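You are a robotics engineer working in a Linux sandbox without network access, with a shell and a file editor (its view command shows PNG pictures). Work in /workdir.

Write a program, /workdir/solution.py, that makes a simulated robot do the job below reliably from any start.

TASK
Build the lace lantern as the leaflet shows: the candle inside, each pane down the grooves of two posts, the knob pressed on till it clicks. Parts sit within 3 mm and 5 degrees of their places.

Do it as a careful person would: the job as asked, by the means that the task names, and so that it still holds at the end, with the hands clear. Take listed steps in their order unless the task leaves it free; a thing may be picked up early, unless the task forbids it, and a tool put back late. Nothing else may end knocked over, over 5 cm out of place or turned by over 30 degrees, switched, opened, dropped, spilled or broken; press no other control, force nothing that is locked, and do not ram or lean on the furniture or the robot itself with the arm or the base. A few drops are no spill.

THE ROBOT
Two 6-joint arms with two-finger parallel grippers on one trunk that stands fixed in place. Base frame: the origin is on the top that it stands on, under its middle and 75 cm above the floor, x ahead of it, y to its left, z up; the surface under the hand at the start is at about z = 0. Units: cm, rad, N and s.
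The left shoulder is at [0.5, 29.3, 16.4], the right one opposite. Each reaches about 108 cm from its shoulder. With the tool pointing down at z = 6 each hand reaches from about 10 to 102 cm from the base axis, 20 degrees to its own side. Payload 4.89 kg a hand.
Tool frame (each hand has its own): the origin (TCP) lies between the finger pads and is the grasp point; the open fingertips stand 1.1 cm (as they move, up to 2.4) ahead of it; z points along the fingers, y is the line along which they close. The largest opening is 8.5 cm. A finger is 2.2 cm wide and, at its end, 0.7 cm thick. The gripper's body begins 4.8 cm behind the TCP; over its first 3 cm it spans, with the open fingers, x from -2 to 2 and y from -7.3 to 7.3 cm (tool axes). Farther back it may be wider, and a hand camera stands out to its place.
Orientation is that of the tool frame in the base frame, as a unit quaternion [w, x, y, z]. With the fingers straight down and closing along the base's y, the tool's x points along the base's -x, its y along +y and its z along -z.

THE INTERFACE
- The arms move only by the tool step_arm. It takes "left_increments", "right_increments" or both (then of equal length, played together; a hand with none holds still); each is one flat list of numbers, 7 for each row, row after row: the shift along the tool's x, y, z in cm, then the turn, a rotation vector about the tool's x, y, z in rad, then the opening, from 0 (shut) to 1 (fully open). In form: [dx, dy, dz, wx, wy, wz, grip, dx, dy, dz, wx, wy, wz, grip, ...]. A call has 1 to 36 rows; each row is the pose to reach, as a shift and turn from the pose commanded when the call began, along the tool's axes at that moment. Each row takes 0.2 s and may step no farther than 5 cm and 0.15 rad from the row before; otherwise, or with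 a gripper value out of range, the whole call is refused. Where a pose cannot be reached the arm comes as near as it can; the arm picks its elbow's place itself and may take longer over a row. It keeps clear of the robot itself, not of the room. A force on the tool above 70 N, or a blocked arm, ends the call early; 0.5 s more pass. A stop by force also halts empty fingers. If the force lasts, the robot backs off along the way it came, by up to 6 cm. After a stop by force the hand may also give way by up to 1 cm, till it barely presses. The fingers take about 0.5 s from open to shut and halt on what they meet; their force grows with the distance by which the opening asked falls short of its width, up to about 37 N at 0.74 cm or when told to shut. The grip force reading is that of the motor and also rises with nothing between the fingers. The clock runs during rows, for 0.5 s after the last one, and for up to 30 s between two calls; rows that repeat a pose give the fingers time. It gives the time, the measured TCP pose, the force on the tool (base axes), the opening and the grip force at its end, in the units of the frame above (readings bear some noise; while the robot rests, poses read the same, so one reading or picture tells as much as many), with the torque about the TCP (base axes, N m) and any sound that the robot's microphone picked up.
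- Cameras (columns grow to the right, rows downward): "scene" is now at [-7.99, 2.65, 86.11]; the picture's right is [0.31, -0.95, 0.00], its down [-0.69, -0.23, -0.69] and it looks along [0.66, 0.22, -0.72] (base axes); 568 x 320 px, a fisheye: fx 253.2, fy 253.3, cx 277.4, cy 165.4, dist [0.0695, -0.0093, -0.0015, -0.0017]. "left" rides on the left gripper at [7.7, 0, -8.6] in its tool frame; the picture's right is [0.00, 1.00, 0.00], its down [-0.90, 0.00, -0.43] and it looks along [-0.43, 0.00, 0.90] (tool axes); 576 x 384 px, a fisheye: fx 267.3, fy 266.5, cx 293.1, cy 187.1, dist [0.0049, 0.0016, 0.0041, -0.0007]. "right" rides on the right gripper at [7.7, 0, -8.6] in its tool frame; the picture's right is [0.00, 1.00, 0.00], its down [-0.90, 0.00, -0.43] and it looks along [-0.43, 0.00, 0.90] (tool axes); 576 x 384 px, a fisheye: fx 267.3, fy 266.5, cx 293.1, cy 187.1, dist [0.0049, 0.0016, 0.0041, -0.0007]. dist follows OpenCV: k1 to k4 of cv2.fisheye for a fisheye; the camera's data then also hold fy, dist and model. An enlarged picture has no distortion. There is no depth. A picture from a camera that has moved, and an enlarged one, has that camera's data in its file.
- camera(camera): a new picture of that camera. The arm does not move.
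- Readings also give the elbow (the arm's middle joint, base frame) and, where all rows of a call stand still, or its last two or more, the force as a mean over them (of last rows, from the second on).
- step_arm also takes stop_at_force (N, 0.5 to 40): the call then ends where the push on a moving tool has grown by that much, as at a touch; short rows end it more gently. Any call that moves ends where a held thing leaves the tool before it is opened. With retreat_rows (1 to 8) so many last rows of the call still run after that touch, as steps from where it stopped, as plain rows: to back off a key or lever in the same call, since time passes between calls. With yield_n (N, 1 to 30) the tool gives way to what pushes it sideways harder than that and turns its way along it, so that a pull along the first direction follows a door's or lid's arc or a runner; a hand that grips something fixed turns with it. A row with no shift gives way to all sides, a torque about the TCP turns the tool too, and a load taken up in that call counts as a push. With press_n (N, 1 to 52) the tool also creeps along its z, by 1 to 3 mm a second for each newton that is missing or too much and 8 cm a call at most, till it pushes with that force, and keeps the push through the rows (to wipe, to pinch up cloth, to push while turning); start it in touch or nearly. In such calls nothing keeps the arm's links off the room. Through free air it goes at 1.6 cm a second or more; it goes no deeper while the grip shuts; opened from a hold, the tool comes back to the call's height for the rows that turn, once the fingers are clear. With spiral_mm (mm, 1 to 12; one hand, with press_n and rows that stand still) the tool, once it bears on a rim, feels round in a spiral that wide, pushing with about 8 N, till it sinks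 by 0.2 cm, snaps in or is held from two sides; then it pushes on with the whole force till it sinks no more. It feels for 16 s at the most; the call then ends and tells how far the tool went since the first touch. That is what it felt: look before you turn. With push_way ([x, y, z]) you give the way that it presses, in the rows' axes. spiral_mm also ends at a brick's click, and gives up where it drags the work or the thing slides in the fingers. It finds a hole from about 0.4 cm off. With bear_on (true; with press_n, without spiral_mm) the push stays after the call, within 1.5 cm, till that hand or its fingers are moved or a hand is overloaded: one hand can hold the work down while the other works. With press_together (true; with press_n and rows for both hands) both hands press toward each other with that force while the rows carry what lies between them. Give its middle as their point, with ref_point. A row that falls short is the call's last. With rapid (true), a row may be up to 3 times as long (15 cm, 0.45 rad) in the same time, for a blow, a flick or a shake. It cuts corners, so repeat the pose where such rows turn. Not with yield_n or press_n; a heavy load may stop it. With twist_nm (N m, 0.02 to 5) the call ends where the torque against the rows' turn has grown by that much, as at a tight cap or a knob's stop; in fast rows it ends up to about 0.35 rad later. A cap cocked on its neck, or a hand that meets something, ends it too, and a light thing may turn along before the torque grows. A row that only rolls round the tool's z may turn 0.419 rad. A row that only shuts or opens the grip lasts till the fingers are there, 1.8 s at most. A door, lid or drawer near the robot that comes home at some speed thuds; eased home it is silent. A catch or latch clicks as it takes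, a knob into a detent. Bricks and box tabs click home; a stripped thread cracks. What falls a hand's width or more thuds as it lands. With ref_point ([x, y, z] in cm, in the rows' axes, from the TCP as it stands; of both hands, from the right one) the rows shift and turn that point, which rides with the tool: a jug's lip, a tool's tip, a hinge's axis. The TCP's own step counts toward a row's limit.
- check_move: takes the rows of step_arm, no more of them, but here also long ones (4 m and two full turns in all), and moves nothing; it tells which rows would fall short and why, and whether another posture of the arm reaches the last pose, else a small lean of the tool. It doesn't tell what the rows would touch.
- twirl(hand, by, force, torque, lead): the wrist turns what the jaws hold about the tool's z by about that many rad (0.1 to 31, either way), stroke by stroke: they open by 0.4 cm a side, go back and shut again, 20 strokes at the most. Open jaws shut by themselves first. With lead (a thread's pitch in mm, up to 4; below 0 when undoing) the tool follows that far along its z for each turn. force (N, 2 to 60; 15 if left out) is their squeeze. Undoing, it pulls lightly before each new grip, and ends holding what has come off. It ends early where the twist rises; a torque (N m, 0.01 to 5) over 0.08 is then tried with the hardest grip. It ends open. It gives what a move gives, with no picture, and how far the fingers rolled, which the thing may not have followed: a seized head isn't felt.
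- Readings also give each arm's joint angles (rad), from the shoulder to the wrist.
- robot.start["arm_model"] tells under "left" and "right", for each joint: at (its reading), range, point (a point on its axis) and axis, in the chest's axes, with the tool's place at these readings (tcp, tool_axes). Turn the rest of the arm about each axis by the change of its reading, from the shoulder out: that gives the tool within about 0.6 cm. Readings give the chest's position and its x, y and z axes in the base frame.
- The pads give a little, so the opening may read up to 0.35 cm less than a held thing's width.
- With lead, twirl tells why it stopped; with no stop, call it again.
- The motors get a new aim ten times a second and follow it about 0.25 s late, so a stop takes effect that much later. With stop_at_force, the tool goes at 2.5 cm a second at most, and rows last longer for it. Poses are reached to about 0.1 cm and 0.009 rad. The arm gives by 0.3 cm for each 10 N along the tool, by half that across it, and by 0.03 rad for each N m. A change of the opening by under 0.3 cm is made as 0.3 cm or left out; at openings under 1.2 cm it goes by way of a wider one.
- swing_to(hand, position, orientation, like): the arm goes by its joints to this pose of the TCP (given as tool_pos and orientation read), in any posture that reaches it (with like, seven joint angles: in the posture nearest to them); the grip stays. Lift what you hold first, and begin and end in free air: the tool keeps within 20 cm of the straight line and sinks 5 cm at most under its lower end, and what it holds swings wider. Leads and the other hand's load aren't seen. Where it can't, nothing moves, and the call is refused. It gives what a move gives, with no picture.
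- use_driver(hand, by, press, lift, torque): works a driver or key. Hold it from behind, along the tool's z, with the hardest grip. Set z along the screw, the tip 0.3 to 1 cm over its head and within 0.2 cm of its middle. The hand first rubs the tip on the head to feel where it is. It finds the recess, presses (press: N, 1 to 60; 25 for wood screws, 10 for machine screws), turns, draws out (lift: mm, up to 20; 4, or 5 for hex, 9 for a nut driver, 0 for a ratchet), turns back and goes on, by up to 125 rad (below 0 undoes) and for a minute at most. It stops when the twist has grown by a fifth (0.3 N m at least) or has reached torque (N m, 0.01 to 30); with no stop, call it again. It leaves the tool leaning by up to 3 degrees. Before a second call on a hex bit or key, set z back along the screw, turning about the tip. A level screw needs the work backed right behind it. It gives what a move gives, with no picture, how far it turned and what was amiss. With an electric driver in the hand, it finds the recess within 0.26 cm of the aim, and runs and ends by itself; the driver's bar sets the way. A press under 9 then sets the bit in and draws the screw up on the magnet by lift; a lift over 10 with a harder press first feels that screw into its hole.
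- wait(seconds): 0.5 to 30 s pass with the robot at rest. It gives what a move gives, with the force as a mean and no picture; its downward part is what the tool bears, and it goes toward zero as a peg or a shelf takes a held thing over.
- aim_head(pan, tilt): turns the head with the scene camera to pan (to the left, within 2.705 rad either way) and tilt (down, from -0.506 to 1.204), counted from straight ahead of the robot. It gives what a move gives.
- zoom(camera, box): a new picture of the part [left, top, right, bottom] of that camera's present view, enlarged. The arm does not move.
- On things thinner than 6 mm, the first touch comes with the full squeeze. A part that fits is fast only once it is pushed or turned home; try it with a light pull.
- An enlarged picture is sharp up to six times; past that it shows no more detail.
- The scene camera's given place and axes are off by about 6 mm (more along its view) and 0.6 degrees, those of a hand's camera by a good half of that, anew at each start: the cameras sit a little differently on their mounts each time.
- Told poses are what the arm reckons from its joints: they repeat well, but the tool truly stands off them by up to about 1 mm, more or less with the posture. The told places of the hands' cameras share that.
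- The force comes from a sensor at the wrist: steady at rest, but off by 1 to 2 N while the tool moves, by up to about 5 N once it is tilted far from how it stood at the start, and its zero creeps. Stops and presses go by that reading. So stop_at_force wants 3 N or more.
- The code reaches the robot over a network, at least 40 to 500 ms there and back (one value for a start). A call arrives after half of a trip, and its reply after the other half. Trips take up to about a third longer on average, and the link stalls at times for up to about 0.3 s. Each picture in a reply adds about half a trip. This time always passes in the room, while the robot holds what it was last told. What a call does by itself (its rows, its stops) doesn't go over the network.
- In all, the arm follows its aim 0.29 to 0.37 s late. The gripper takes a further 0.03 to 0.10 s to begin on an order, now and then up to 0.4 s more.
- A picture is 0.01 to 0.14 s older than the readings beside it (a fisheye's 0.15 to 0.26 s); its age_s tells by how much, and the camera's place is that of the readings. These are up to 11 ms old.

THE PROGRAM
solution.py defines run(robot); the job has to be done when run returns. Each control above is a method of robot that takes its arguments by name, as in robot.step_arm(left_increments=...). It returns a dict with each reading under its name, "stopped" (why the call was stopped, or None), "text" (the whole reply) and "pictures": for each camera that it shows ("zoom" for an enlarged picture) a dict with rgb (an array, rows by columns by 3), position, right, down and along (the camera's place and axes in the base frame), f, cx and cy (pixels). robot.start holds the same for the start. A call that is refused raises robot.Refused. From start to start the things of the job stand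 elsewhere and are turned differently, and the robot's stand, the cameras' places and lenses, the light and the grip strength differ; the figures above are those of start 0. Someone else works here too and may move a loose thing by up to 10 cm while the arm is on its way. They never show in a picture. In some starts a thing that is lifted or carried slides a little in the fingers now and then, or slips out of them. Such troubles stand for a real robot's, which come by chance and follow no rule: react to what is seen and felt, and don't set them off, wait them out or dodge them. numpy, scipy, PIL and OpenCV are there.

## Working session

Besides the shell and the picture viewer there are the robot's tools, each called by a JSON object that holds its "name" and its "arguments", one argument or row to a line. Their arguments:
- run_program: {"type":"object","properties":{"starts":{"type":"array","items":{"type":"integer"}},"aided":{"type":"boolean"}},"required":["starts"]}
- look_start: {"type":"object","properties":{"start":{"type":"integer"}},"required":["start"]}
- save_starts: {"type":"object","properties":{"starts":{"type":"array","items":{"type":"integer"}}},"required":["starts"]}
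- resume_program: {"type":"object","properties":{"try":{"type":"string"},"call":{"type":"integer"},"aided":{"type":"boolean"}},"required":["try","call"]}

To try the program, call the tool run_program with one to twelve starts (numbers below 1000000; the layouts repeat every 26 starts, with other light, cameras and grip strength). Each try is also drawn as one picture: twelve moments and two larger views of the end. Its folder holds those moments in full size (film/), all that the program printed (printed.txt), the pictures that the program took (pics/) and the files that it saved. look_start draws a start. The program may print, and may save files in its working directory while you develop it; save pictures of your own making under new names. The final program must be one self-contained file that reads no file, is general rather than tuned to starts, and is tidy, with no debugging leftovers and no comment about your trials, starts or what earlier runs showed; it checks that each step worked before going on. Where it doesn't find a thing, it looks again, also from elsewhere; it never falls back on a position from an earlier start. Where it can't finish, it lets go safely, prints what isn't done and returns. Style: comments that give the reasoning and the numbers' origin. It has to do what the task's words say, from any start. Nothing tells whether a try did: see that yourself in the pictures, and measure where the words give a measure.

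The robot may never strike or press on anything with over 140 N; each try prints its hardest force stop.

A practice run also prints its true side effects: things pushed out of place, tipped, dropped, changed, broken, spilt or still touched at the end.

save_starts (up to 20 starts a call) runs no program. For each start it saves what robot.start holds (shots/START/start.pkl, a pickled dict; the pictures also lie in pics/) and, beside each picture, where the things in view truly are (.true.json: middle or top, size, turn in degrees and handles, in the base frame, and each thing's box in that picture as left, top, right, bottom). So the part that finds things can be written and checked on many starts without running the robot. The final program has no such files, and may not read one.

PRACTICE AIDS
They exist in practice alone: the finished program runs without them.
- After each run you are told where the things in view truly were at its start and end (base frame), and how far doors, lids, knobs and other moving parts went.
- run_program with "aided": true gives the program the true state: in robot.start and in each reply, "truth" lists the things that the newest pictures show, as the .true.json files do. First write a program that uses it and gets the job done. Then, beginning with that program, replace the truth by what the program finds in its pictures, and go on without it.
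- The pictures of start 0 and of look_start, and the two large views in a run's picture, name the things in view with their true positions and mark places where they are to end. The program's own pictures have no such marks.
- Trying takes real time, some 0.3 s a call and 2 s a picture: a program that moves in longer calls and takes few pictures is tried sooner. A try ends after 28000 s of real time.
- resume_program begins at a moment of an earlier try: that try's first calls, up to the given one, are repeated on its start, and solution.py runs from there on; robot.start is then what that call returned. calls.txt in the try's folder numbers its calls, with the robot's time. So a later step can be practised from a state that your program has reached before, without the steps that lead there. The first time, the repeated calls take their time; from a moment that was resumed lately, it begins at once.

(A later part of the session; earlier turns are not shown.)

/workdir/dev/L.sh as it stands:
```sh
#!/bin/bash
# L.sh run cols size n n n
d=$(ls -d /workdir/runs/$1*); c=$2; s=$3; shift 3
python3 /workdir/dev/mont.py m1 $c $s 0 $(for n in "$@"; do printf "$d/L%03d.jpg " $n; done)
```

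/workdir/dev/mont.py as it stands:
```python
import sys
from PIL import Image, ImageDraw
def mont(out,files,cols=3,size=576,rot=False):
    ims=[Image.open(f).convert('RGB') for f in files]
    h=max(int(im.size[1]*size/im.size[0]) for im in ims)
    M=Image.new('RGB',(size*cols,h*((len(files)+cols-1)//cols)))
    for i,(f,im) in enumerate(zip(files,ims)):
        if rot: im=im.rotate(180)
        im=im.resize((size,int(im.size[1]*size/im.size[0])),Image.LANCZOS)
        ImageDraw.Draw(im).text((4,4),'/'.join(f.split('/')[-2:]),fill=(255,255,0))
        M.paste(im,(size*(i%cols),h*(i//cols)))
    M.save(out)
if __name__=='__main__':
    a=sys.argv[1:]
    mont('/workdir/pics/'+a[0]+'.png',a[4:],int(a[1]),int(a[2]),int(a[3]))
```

View /workdir/start0/pics/000_scene.png

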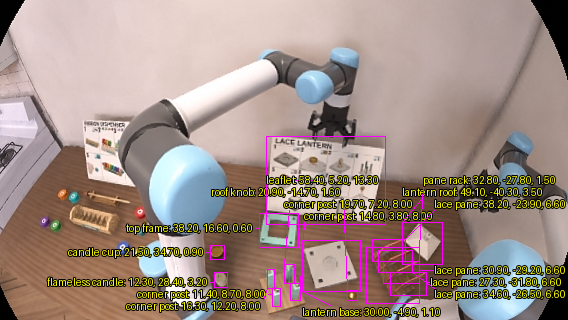

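```bash
cd /workdir/runs/010_start2; ls | head -80; cat log.txt | cut -c1-260 | head -150
```

```text
L001.jpg
L002.jpg
L003.jpg
L004.jpg
L005.jpg
L006.jpg
L007.jpg
L008.jpg
L009.jpg
L010.jpg
L011.jpg
L012.jpg
L013.jpg
L014.jpg
L015.jpg
L016.jpg
L017.jpg
L018.jpg
L019.jpg
L020.jpg
L021.jpg
L022.jpg
L023.jpg
L024.jpg
L025.jpg
L026.jpg
L027.jpg
L028.jpg
L029.jpg
L030.jpg
L031.jpg
L032.jpg
L033.jpg
L034.jpg
L035.jpg
L036.jpg
L037.jpg
L038.jpg
L039.jpg
L040.jpg
L041.jpg
L042.jpg
L043.jpg
L044.jpg
L045.jpg
L046.jpg
L047.jpg
L048.jpg
L049.jpg
L050.jpg
L051.jpg
L052.jpg
L053.jpg
calls.txt
film
film.png
log.txt
pics
printed.txt
solution.py
   1.3 c1 scan scene missing ['leaflet', 'base', 'frame', 'pane rack', 'post board', 'roof', 'candle', 'cup', 'knob']
   1.3 c3   loc#1 p2 leafletx1 fit 0.56 col 0.93 d [-1.19 -1.45 -0.09] [ 0.  0. 10.] -> [60.80 -13.21 -0.09 yaw -74.8 tilt 0.0]
   1.3 c4   loc#2 p3 basex1 fit 0.74 col 0.84 d [-0.   -0.14 -0.53] [  0.   0. -44.] -> [29.53 -11.14 -0.53 yaw 11.2 tilt 0.0]
   1.3 c5   loc#3 p4 framex1 fit 0.57 col 0.94 d [ 0.25  0.05 -0.24] [  0.   0. 227.] -> [38.25 11.05 -0.24 yaw 13.0 tilt 0.0]
   1.3 c6   loc#4 p5 pane rackx5 fit 0.47 col 0.96 d [-1.55 -1.34 -0.2 ] [ 0.  0. 72.] -> [32.01 -28.40 -0.20 yaw 100.4 tilt 0.0]
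   1.3 c7   loc#5 p6 post boardx5 fit 0.56 col 0.92 d [-0.31  0.76 -0.28] [  0.   0. -47.] -> [17.69 8.39 -0.28 yaw 72.9 tilt 0.0]
   1.3 c8   loc#6 p7 roofx1 fit 0.31 col 0.55 d [ 0.25 -0.28  0.01] [  0.   0. -45.] -> [-8.20 -49.21 0.01 yaw 11.2 tilt 0.0]
   1.3 c9   loc#7 p8 roofx1 fit 0.17 col 0.30 d [ 0.3  -1.45 -0.  ] [  0.   0. 204.] -> [-5.54 -62.72 -0.00 yaw 101.1 tilt 0.0]
   1.3 c10   loc#8 p9 roofx1 fit 0.15 col 0.36 d [-1.74 -0.41  0.  ] [ 0.  0. 78.] -> [-17.68 -51.12 0.00 yaw 11.3 tilt 0.0]
   1.3 c11   loc#9 p10 candlex1 fit 0.69 col 0.87 d [-0.14 -0.27 -0.07] [0. 0. 0.] -> [11.86 27.23 -0.07 yaw 0.0 tilt 0.0]
   1.3 c12   loc#10 p11 cupx1 fit 0.71 col 0.94 d [ 0.07  0.06 -0.08] [0. 0. 0.] -> [23.07 26.56 -0.08 yaw 0.0 tilt 0.0]
  12.4 c14 scan left missing ['roof', 'knob']
  12.4 c16   loc#11 p13 roofx1 fit 0.71 col 0.92 d [ 0.18 -0.14  0.18] [   0.    0. -160.] -> [32.71 -54.40 0.18 yaw 52.7 tilt 0.0]
  12.4 c17   loc#12 p14 knobx1 fit 0.58 col 0.75 d [ 0.17 -0.15 -0.02] [0. 0. 0.] -> [8.17 -17.15 -0.02 yaw 0.0 tilt 0.0]
  12.4 c17 calibrate right
  22.2 c20   loc#13 p15 basex1 fit 0.90 col 0.80 d [ 0.97 -0.49 -0.07] [-1.  2. -0.] -> [30.58 -11.43 -0.07 yaw 11.2 tilt 0.1]
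  27.5 c23   loc#14 p16 basex1 fit 0.85 col 0.80 d [-0.17  0.09 -0.02] [ 3. -3.  1.] -> [30.39 -11.37 -0.02 yaw 11.2 tilt 0.2]
  32.8 c26   loc#15 p17 basex1 fit 0.88 col 0.80 d [ 0.17  0.13 -0.06] [ 0. -4.  0.] -> [30.53 -11.21 -0.06 yaw 11.2 tilt 0.2]
  35.8 c29   loc#16 p18 basex1 fit 0.88 col 0.80 d [ 0.04  0.03 -0.06] [ 1. -3. -1.] -> [30.56 -11.17 -0.06 yaw 11.2 tilt 0.2]
  35.8 c29 mount [0.05 0.06 0.  ] [-2.95 -2.26 -1.81] [30.51 -11.33 0.00 yaw 11.3 tilt 0.0]
  35.8 c29 fetch cup right [23.07 26.56 2.90 yaw 120.0 tilt 0.0]
  43.2 c34   loc#17 p19 cupx1 fit 0.68 col 0.88 d [ 1.08 -0.05  0.06] [0. 0. 0.] -> [24.15 26.51 0.06 yaw 0.0 tilt 0.0]
  46.0 c37   loc#18 p20 cupx1 fit 0.67 col 0.88 d [-0.02  0.01  0.03] [0. 0. 0.] -> [24.13 26.52 0.09 yaw 0.0 tilt 0.0]
  51.3 c41   trim 4 calls, left [ 0.02  0.07 -0.06] [-1.   -1.73 -0.03]
  57.7 c46   trim 4 calls, left [0.04 0.05 0.01] [ 4.73  4.2  -0.03]
  61.5 c48 build_in cup right slot 0 width 4.77 [30.51 -11.33 4.55 yaw 101.3 tilt 0.0]
  65.6 c51   loc#19 p21 cupx1 fit 0.66 col 0.94 d [ 0.06 -0.04  0.14] [ 2. -7.  0.] -> [30.43 -11.31 5.42 yaw -18.8 tilt 0.4]
  65.6 c51   loc#20 p21 basex1 fit 0.86 col 0.80 d [-0.03  0.03  0.  ] [ 0. -0.  1.] -> [30.48 -11.31 0.00 yaw 11.3 tilt 0.0]
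  71.5 c55   trim 4 calls, left [-0.02 -0.05 -0.03] [-0.86 -1.11 -0.5 ]
  71.5 c56   loc#21 p22 cupx1 fit 0.69 col 0.94 d [-0.01 -0.   -0.04] [ 1.  4. -0.] -> [30.52 -11.28 3.17 yaw -18.7 tilt 0.3]
  71.5 c56   loc#22 p22 basex1 fit 0.83 col 0.82 d [-0.02 -0.03  0.  ] [-0. -0. -1.] -> [30.46 -11.34 0.00 yaw 11.3 tilt 0.0]
  76.9 c60   trim 4 calls, left [-0.01  0.06  0.06] [-3.01  3.43  0.48]
  79.7 c61   STOP stopped in row 9 (right hand): the force on the tool changed by as much as was asked; the commanded pose now lies on the row's line, as far along as the tool got
  79.7 c61    touched True proud -0.01 off [0.01 0.02] force [0.  0.3 0.8] 'clock: 79.7\nleft_tool_pos: [3.63, 10.98, 44.71]\nleft_orientation: [0.0, 0.107, 0.994, 0.001]\nleft_contact_force: [0.6, 0.0, -0.6]\nleft_moment: [0.01, 0.08, 0.0]\nleft_width: 8.51\n
  82.7 c63 fetch candle right [11.86 27.23 4.44 yaw 180.0 tilt 0.0]
  93.4 c68   loc#23 p23 candlex1 fit 0.74 col 0.93 d [ 1.06 -0.05 -0.01] [0. 0. 0.] -> [12.92 27.17 -0.01 yaw 0.0 tilt 0.0]
  98.3 c73   loc#24 p24 candlex1 fit 0.69 col 0.93 d [-0.03 -0.    0.04] [0. 0. 0.] -> [12.89 27.17 0.03 yaw 0.0 tilt 0.0]
 103.7 c77   trim 4 calls, left [ 0.01 -0.01  0.  ] [ 4.  2. -0.]
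 111.4 c82   trim 4 calls, left [0.05 0.03 0.09] [ 4.  2. -0.]
 114.6 c84 build_in candle right slot 0 width 3.76 [30.46 -11.34 6.39 yaw 131.3 tilt 0.0]
 121.3 c87   loc#25 p25 candlex1 fit 0.57 col 0.20 d [-0.22 -0.06  0.29] [ 1. 58. -0.] -> [30.39 -11.39 6.25 yaw -48.8 tilt 3.8]
 121.3 c87   loc#26 p25 basex2 fit 0.80 col 0.78 d [ 0.02 -0.01 -0.  ] [-0. -0.  0.] -> [30.48 -11.35 -0.00 yaw 11.3 tilt 0.0]
 127.2 c91   trim 4 calls, left [ 0.04  0.04 -0.07] [-6.29 -2.82  7.68]
 127.2 c92   loc#27 p26 candlex1 fit 0.62 col 0.27 d [-0.01 -0.   -0.02] [ 2.  3. -0.] -> [30.44 -11.42 4.21 yaw -48.3 tilt 0.6]
 127.2 c92   loc#28 p26 basex2 fit 0.80 col 0.78 d [ 0.  0. -0.] [-0. -0. -0.] -> [30.48 -11.35 -0.00 yaw 11.3 tilt 0.0]
 132.5 c96   trim 4 calls, left [-0.02 -0.01  0.01] [-2.04 -2.46 -0.94]
 135.7 c97   STOP stopped in row 12 (right hand): the force on the tool changed by as much as was asked; the commanded pose now lies on the row's line, as far along as the tool got
 135.7 c97    touched True proud 0.43 off [-0.01  0.01] force [0.2 0.5 1.2] 'clock: 135.7\nleft_tool_pos: [-8.21, 14.36, 44.69]\nleft_orientation: [-0.001, 0.3, 0.954, 0.001]\nleft_contact_force: [0.7, 0.8, 0.6]\nleft_moment: [-0.13, 0.13, 0.0]\nleft_width: 8.
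 142.3 c102   trim 4 calls, left [ 0.06 -0.05 -0.06] [-0.22 -3.29 -0.99]
 142.3 c103   loc#29 p27 candlex1 fit 0.60 col 0.20 d [ 0.   -0.04  0.02] [ 2. -3.  2.] -> [30.52 -11.39 4.17 yaw -48.9 tilt 0.1]
 142.3 c103   loc#30 p27 basex2 fit 0.79 col 0.78 d [-0.01 -0.01  0.  ] [0. 0. 0.] -> [30.47 -11.36 0.00 yaw 11.3 tilt 0.0]
 147.7 c107   trim 4 calls, left [-0.03  0.06  0.07] [ 2.35  9.13 -3.12]
 150.8 c108   STOP stopped in row 11 (right hand): the force on the tool changed by as much as was asked; the commanded pose now lies on the row's line, as far along as the tool got
 150.8 c108    touched True proud 0.42 off [0.   0.01] force [0.3 0.  1.2] 'clock: 150.8\nleft_tool_pos: [-8.21, 14.36, 44.69]\nleft_orientation: [-0.001, 0.3, 0.954, 0.001]\nleft_contact_force: [0.8, 0.8, 0.7]\nleft_moment: [-0.13, 0.13, 0.0]\nleft_width: 8.5
 157.3 c113   trim 4 calls, left [-0.02  0.   -0.06] [-3.76  5.31 -2.95]
 157.3 c114   loc#31 p28 candlex1 fit 0.59 col 0.20 d [-0.01  0.01 -0.03] [-0.  2. -1.] -> [30.47 -11.37 4.22 yaw -48.8 tilt 0.3]
 157.3 c114   loc#32 p28 basex2 fit 0.76 col 0.78 d [ 0.01  0.   -0.  ] [-0. -0. -0.] -> [30.48 -11.36 -0.00 yaw 11.3 tilt 0.0]
 162.8 c118   trim 4 calls, left [0.01 0.03 0.02] [-3.7   3.32 -1.6 ]
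 166.1 c119   STOP stopped in row 12 (right hand): the force on the tool changed by as much as was asked; the commanded pose now lies on the row's line, as far along as the tool got
 166.1 c119    touched True proud 0.47 off [0.05 0.07] force [-0.3  0.1  1.5] 'clock: 166.1\nleft_tool_pos: [-8.21, 14.36, 44.69]\nleft_orientation: [-0.001, 0.3, 0.954, 0.001]\nleft_contact_force: [0.9, 0.9, 0.6]\nleft_moment: [-0.14, 0.14, -0.02]\nleft_width
 172.6 c124   trim 4 calls, left [ 0.04 -0.02  0.02] [ 1.12 -5.44 -1.76]
 172.6 c125   loc#33 p29 candlex1 fit 0.59 col 0.27 d [ 0.27  0.04 -0.11] [ -6. -68.  -1.] -> [30.53 -11.29 4.39 yaw -48.8 tilt 3.6]
 172.6 c125   loc#34 p29 basex2 fit 0.78 col 0.78 d [ 0.03  0.01 -0.  ] [-0.  0.  0.] -> [30.50 -11.34 -0.00 yaw 11.3 tilt 0.0]
 178.0 c129   trim 4 calls, left [-0.04 -0.   -0.04] [-2.18  2.97 -7.08]
 181.0 c130   STOP stopped in row 11 (right hand): the force on the tool changed by as much as was asked; the commanded pose now lies on the row's line, as far along as the tool got
 181.0 c130    touched True proud 0.49 off [0.01 0.01] force [0.1 0.6 0.7] 'clock: 181.0\nleft_tool_pos: [-8.21, 14.36, 44.69]\nleft_orientation: [-0.001, 0.3, 0.954, 0.001]\nleft_contact_force: [0.8, 0.8, 0.5]\nleft_moment: [-0.14, 0.13, 0.0]\nleft_width: 8.5
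 186.3 c133 fetch post right [13.94 6.40 13.09 yaw 162.9 tilt 0.0]
 189.9 c136   loc#35 p30 post boardx5 fit 0.51 col 0.83 d [ 0.11 -0.89  0.09] [0. 0. 3.] -> [18.57 8.23 0.09 yaw 73.1 tilt 0.0]
 189.9 c136   face 73 0.53
 189.9 c136   face 163 0.59
 189.9 c136   face -107 0.78
 189.9 c136   face -17 0.73
 189.9 c136   face 73 0.49
 189.9 c136   face 163 0.57
 189.9 c136   face -107 0.80
 189.9 c136   face -17 0.71
 189.9 c136   face 73 0.70
 189.9 c136   face 163 0.78
 189.9 c136   face -107 0.68
 189.9 c136   face -17 0.58
 189.9 c136   face 73 0.51
 189.9 c136   face 163 0.41
 189.9 c136   face -107 0.54
 189.9 c136   face -17 0.71
 193.7 c139   loc#36 p31 postx1 fit 0.73 col 0.80 d [ 0.   -0.04  0.03] [ 0.  0. -2.] -> [14.78 6.24 0.82 yaw -107.2 tilt 0.0]
 199.2 c143   trim 4 calls, left [-0.01  0.01 -0.  ] [ 1.08 -6.23 -3.22]
 207.0 c148   trim 4 calls, left [ 0.05  0.09 -0.04] [-0.9  -5.93 -0.94]
 210.6 c150 build_in post right slot 2 width 1.79 [34.59 -5.23 13.09 yaw 101.3 tilt 0.0]
 216.3 c153   loc#37 p32 postx1 fit 0.69 col 0.80 d [-0.02 -0.    0.03] [ 1. -3. -3.] -> [34.62 -5.26 5.71 yaw -168.6 tilt 0.3]
 216.3 c153   loc#38 p32 basex3 fit 0.65 col 0.77 d [ 0.04 -0.04 -0.  ] [-0. -0. -0.] -> [30.55 -11.37 -0.00 yaw 11.3 tilt 0.0]
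 222.3 c157   trim 4 calls, left [ 0.07  0.05 -0.01] [ 0.87 -1.27  1.4 ]
 222.3 c158   loc#39 p33 postx1 fit 0.64 col 0.80 d [-0.02 -0.03  0.03] [-3.  1. -4.] -> [34.61 -5.32 3.16 yaw -168.4 tilt 0.3]
 222.3 c158   loc#40 p33 basex3 fit 0.68 col 0.90 d [-0.01  0.01  0.  ] [ 0.  0. -0.] -> [30.54 -11.36 -0.00 yaw 11.2 tilt 0.0]
 227.7 c162   trim 4 calls, left [ 0.04 -0.03  0.06] [-4.82  2.32  0.34]
 231.5 c163   STOP stopped in row 14 (right hand): the force on the tool changed by as much as was asked; the commanded pose now lies on the row's line, as far along as the tool got
 231.5 c163    touched True proud 0.03 off [-0.01  0.01] force [-0.2  0.2  1. ] 'clock: 231.5\nleft_tool_pos: [-8.21, 14.36, 44.69]\nleft_orientation: [-0.001, 0.3, 0.954, 0.001]\nleft_contact_force: [1.2, 0.8, 0.7]\nleft_moment: [-0.13, 0.21, 0.01]\nleft_widt
 235.1 c165 fetch post right [20.57 4.49 13.18 yaw 163.0 tilt 0.0]
 239.0 c168   loc#41 p34 post boardx4 fit 0.69 col 0.92 d [-0.04  0.01 -0.01] [0. 0. 2.] -> [18.55 8.20 0.08 yaw 73.2 tilt 0.0]
 239.0 c168   face -107 0.76
 239.0 c168   face -17 0.69
 239.0 c168   face 73 0.52
 239.0 c168   face 163 0.62
 239.0 c168   face 163 0.74
 239.0 c168   face -107 0.69
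 239.0 c168   face -17 0.59
 239.0 c168   face 73 0.66
 239.0 c168   face -17 0.78
 239.0 c168   face 73 0.57
 239.0 c168   face 163 0.43
 239.0 c168   face -107 0.57
 242.5 c171   loc#42 p35 postx1 fit 0.70 col 0.80 d [0.04 0.02 0.05] [0. 0. 2.] -> [20.51 4.45 0.83 yaw 163.0 tilt 0.0]
 248.1 c175   trim 4 calls, left [-0.01 -0.03 -0.01] [-4.55 -3.37 -2.98]
 256.0 c180   trim 4 calls, left [ 0.04  0.02 -0.09] [ 4.55  3.37 -2.98]
 259.6 c182 build_in post right slot 1 width 1.79 [36.65 -15.45 13.09 yaw 101.2 tilt 0.0]
 265.4 c185   loc#43 p36 postx1 fit 0.72 col 0.80 d [ 0.05 -0.04 -0.04] [-4. 13.  2.] -> [36.54 -15.29 5.69 yaw 101.0 tilt 1.1]
 265.4 c185   loc#44 p36 basex4 fit 0.72 col 0.87 d [-0.05  0.02  0.  ] [0. 0. 1.] -> [30.48 -11.35 0.00 yaw 11.3 tilt 0.0]
 271.3 c189   trim 4 calls, left [-0.01 -0.    0.01] [ 0.49 -1.95 -5.33]
 271.3 c190   loc#45 p37 postx1 fit 0.70 col 0.80 d [-0.02 -0.01  0.01] [1. 1. 2.] -> [36.58 -15.40 3.20 yaw 100.9 tilt 0.2]
 271.3 c190   loc#46 p37 basex4 fit 0.70 col 0.86 d [-0.  0.  0.] [ 0.  0. -1.] -> [30.48 -11.35 0.00 yaw 11.3 tilt 0.0]
 276.8 c194   trim 4 calls, left [ 0.1   0.03 -0.03] [-1.22  5.29  1.63]
 280.4 c195   STOP stopped in row 14 (right hand): the force on the tool changed by as much as was asked; the commanded pose now lies on the row's line, as far along as the tool got
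 280.4 c195    touched True proud 0.08 off [0.14 0.01] force [0.2 0.7 1.2] 'clock: 280.4\nleft_tool_pos: [-8.21, 14.36, 44.69]\nleft_orientation: [-0.001, 0.3, 0.954, 0.001]\nleft_contact_force: [1.5, 0.6, 0.8]\nleft_moment: [-0.11, 0.24, 0.01]\nleft_width: 8.
 284.0 c197 fetch post right [22.29 10.21 13.17 yaw 163.3 tilt 0.0]
 287.6 c200   loc#47 p38 post boardx3 fit 0.59 col 0.67 d [-0.05 -0.04  0.  ] [ 0.  0. -1.] -> [18.57 8.14 0.09 yaw 73.2 tilt 0.0]
 287.6 c200   face -107 0.80
 287.6 c200   face -17 0.63
 287.6 c200   face 73 0.45
 287.6 c200   face 163 0.63
 287.6 c200   face -17 0.75
 287.6 c200   face 73 0.53
 287.6 c200   face 163 0.45
 287.6 c200   face -107 0.64
 290.8 c203   loc#48 p39 postx1 fit 0.70 col 0.80 d [-0.04  0.02  0.04] [0. 0. 1.] -> [22.28 10.17 0.82 yaw -17.0 tilt 0.0]
 296.4 c207   trim 4 calls, left [ 0.01  0.01 -0.06] [-4.25 -1.39 -4.83]
 304.3 c212   trim 4 calls, left [0.04 0.07 0.05] [-1.09  6.23  5.06]
 307.9 c214 build_in post right slot 3 width 1.79 [24.36 -7.27 13.09 yaw 101.3 tilt 0.0]
 311.4 c217   loc#49 p40 postx1 fit 0.65 col 0.80 d [ 0.06 -0.03 -0.  ] [ -4.  16. -10.] -> [24.27 -7.01 5.65 yaw -78.4 tilt 0.9]
 311.4 c217   loc#50 p40 basex5 fit 0.60 col 0.79 d [ 0.07  0.02 -0.  ] [-0.  0. -4.] -> [30.54 -11.32 -0.00 yaw 11.1 tilt 0.0]
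 315.0 c219   trim 2 calls, left [ 0.   -0.02 -0.01] [ 1.24 -0.51  0.85]
 315.0 c220   loc#51 p41 postx1 fit 0.65 col 0.80 d [-0.04 -0.01  0.01] [2. 2. 1.] -> [24.45 -7.23 3.18 yaw -78.9 tilt 0.1]
 315.0 c220   loc#52 p41 basex5 fit 0.60 col 0.85 d [-0.02  0.    0.  ] [-0. -0.  3.] -> [30.53 -11.32 -0.00 yaw 11.3 tilt 0.0]
 320.4 c224   trim 4 calls, left [-0.    0.03 -0.03] [-0.48 -2.53 -2.88]
 324.1 c225   STOP stopped in row 14 (right hand): the force on the tool changed by as much as was asked; the commanded pose now lies on the row's line, as far along as the tool got
 324.1 c225    touched True proud 0.09 off [-0.14  0.01] force [-0.4  1.7  1. ] 'clock: 324.1\nleft_tool_pos: [-8.21, 14.36, 44.69]\nleft_orientation: [-0.001, 0.3, 0.954, 0.001]\nleft_contact_force: [1.6, 0.7, 0.8]\nleft_moment: [-0.12, 0.25, 0.02]\nleft_widt
 327.7 c227 fetch post right [16.57 11.87 13.18 yaw 163.1 tilt 0.0]
 331.3 c230   loc#53 p42 post boardx2 fit 0.36 col 0.80 d [-0.17  0.18  0.07] [  0.   0. -52.] -> [18.35 8.02 0.15 yaw 70.2 tilt 0.0]
 331.3 c230 scan right missing ['post board']
 331.3 c231 Traceback (most recent call last):
  File "solution.py", line 1727, in run
    try: _run(_Spy(robot))
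```

```bash
cd /workdir; ls pics; cat shots/2/pics/000_scene.true.json | head -c 5000
```

```text
a.png
b.png
c.png
d.png
m0.png
m1.png
m2.png
{"time_s": 0.0, "things": [{"name": "lantern base", "centre": [30.5, -11.3, 1.1], "size": [15.0, 15.0, 2.2], "yaw": -79.0, "tilt": 0, "foot_top_z": [0.0, 2.2], "box": [279, 188, 329, 236]}, {"name": "candle cup", "centre": [24.2, 26.6, 0.9], "size": [4.8, 4.8, 1.7], "yaw": 2.0, "tilt": 0, "foot_top_z": [0.0, 1.7], "box": [191, 223, 206, 238]}, {"name": "flameless candle", "centre": [12.9, 27.2, 3.2], "size": [3.8, 3.8, 6.4], "yaw": 18.0, "tilt": 0, "foot_top_z": [0.0, 6.4], "box": [185, 252, 200, 267]}, {"name": "corner post", "centre": [16.6, 12.0, 8.0], "size": [1.8, 1.8, 14.7], "yaw": -107.0, "tilt": 0, "foot_top_z": [0.7, 15.3], "box": [228, 234, 241, 253]}, {"name": "lace pane", "centre": [26.5, -30.1, 6.6], "size": [9.5, 0.3, 11.9], "yaw": -79.0, "tilt": 0, "foot_top_z": [0.6, 12.5], "box": [343, 202, 372, 222]}, {"name": "corner post", "centre": [22.3, 10.3, 8.0], "size": [1.8, 1.8, 14.7], "yaw": -17.0, "tilt": 0, "foot_top_z": [0.7, 15.3], "box": [234, 217, 246, 237]}, {"name": "lace pane", "centre": [30.9, -29.3, 6.6], "size": [9.5, 0.3, 11.9], "yaw": -79.0, "tilt": 0, "foot_top_z": [0.6, 12.5], "box": [339, 190, 369, 212]}, {"name": "corner post", "centre": [14.8, 6.3, 8.0], "size": [1.8, 1.8, 14.7], "yaw": -107.0, "tilt": 0, "foot_top_z": [0.7, 15.3], "box": [248, 239, 257, 257]}, {"name": "lace pane", "centre": [35.3, -28.4, 6.6], "size": [9.5, 0.3, 11.9], "yaw": -79.0, "tilt": 0, "foot_top_z": [0.6, 12.5], "box": [335, 180, 365, 201]}, {"name": "corner post", "centre": [20.6, 4.5, 8.0], "size": [1.8, 1.8, 14.7], "yaw": 163.0, "tilt": 0, "foot_top_z": [0.7, 15.3], "box": [253, 222, 263, 242]}, {"name": "lace pane", "centre":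 [39.7, -27.6, 6.6], "size": [9.5, 0.3, 11.9], "yaw": -79.0, "tilt": 0, "foot_top_z": [0.6, 12.5], "box": [330, 169, 361, 191]}, {"name": "top frame", "centre": [39.4, 11.0, 0.6], "size": [13.0, 13.0, 1.2], "yaw": -77.0, "tilt": 0, "foot_top_z": [0.0, 1.2], "box": [223, 175, 263, 213]}, {"name": "lantern roof", "centre": [32.4, -54.4, 3.5], "size": [12.0, 12.0, 7.0], "yaw": -127.0, "tilt": 0, "foot_top_z": [0.0, 7.0]}, {"name": "roof knob", "centre": [7.9, -17.0, 1.6], "size": [2.8, 2.8, 3.1], "yaw": -172.0, "tilt": 0, "foot_top_z": [0.0, 3.1], "box": [322, 267, 332, 276]}, {"name": "leaflet", "centre": [62.2, -13.8, 13.3], "size": [42.0, 19.3, 26.5], "yaw": -75.0, "tilt": 0, "foot_top_z": [0.0, 26.5], "box": [247, 80, 354, 175]}, {"name": "pane rack", "centre": [33.1, -28.9, 1.5], "size": [8.0, 18.0, 3.0], "yaw": -79.0, "tilt": 0, "foot_top_z": [0.0, 3.0], "box": [330, 182, 362, 228]}]}
```

View /workdir/runs/010_start2/film.png

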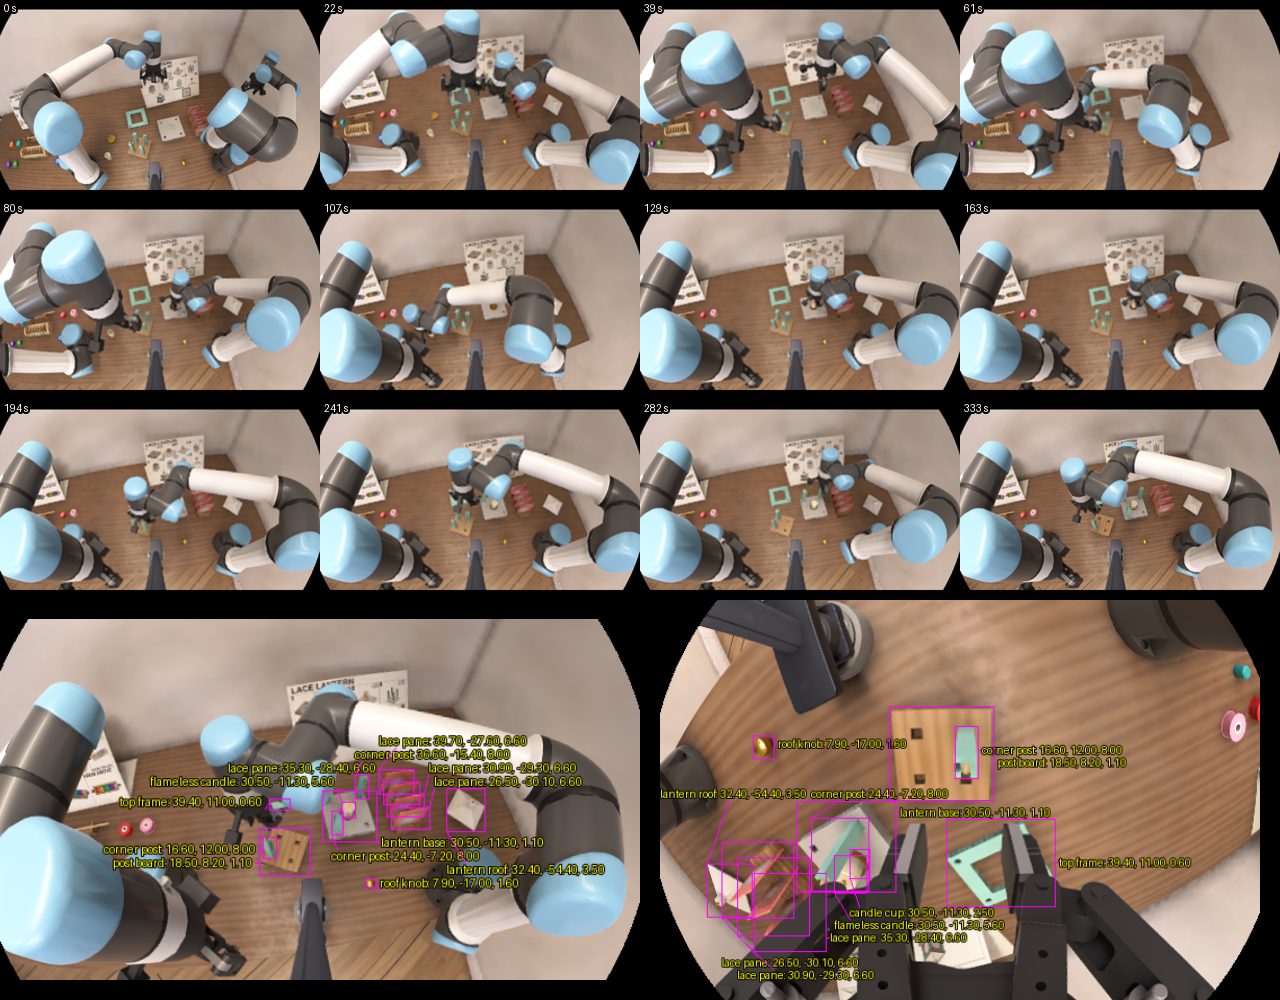

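```bash
cd /workdir/dev; ./L.sh 010 4 480 1 4 5 25 35 39 47 53
```

```text
(no output)
```

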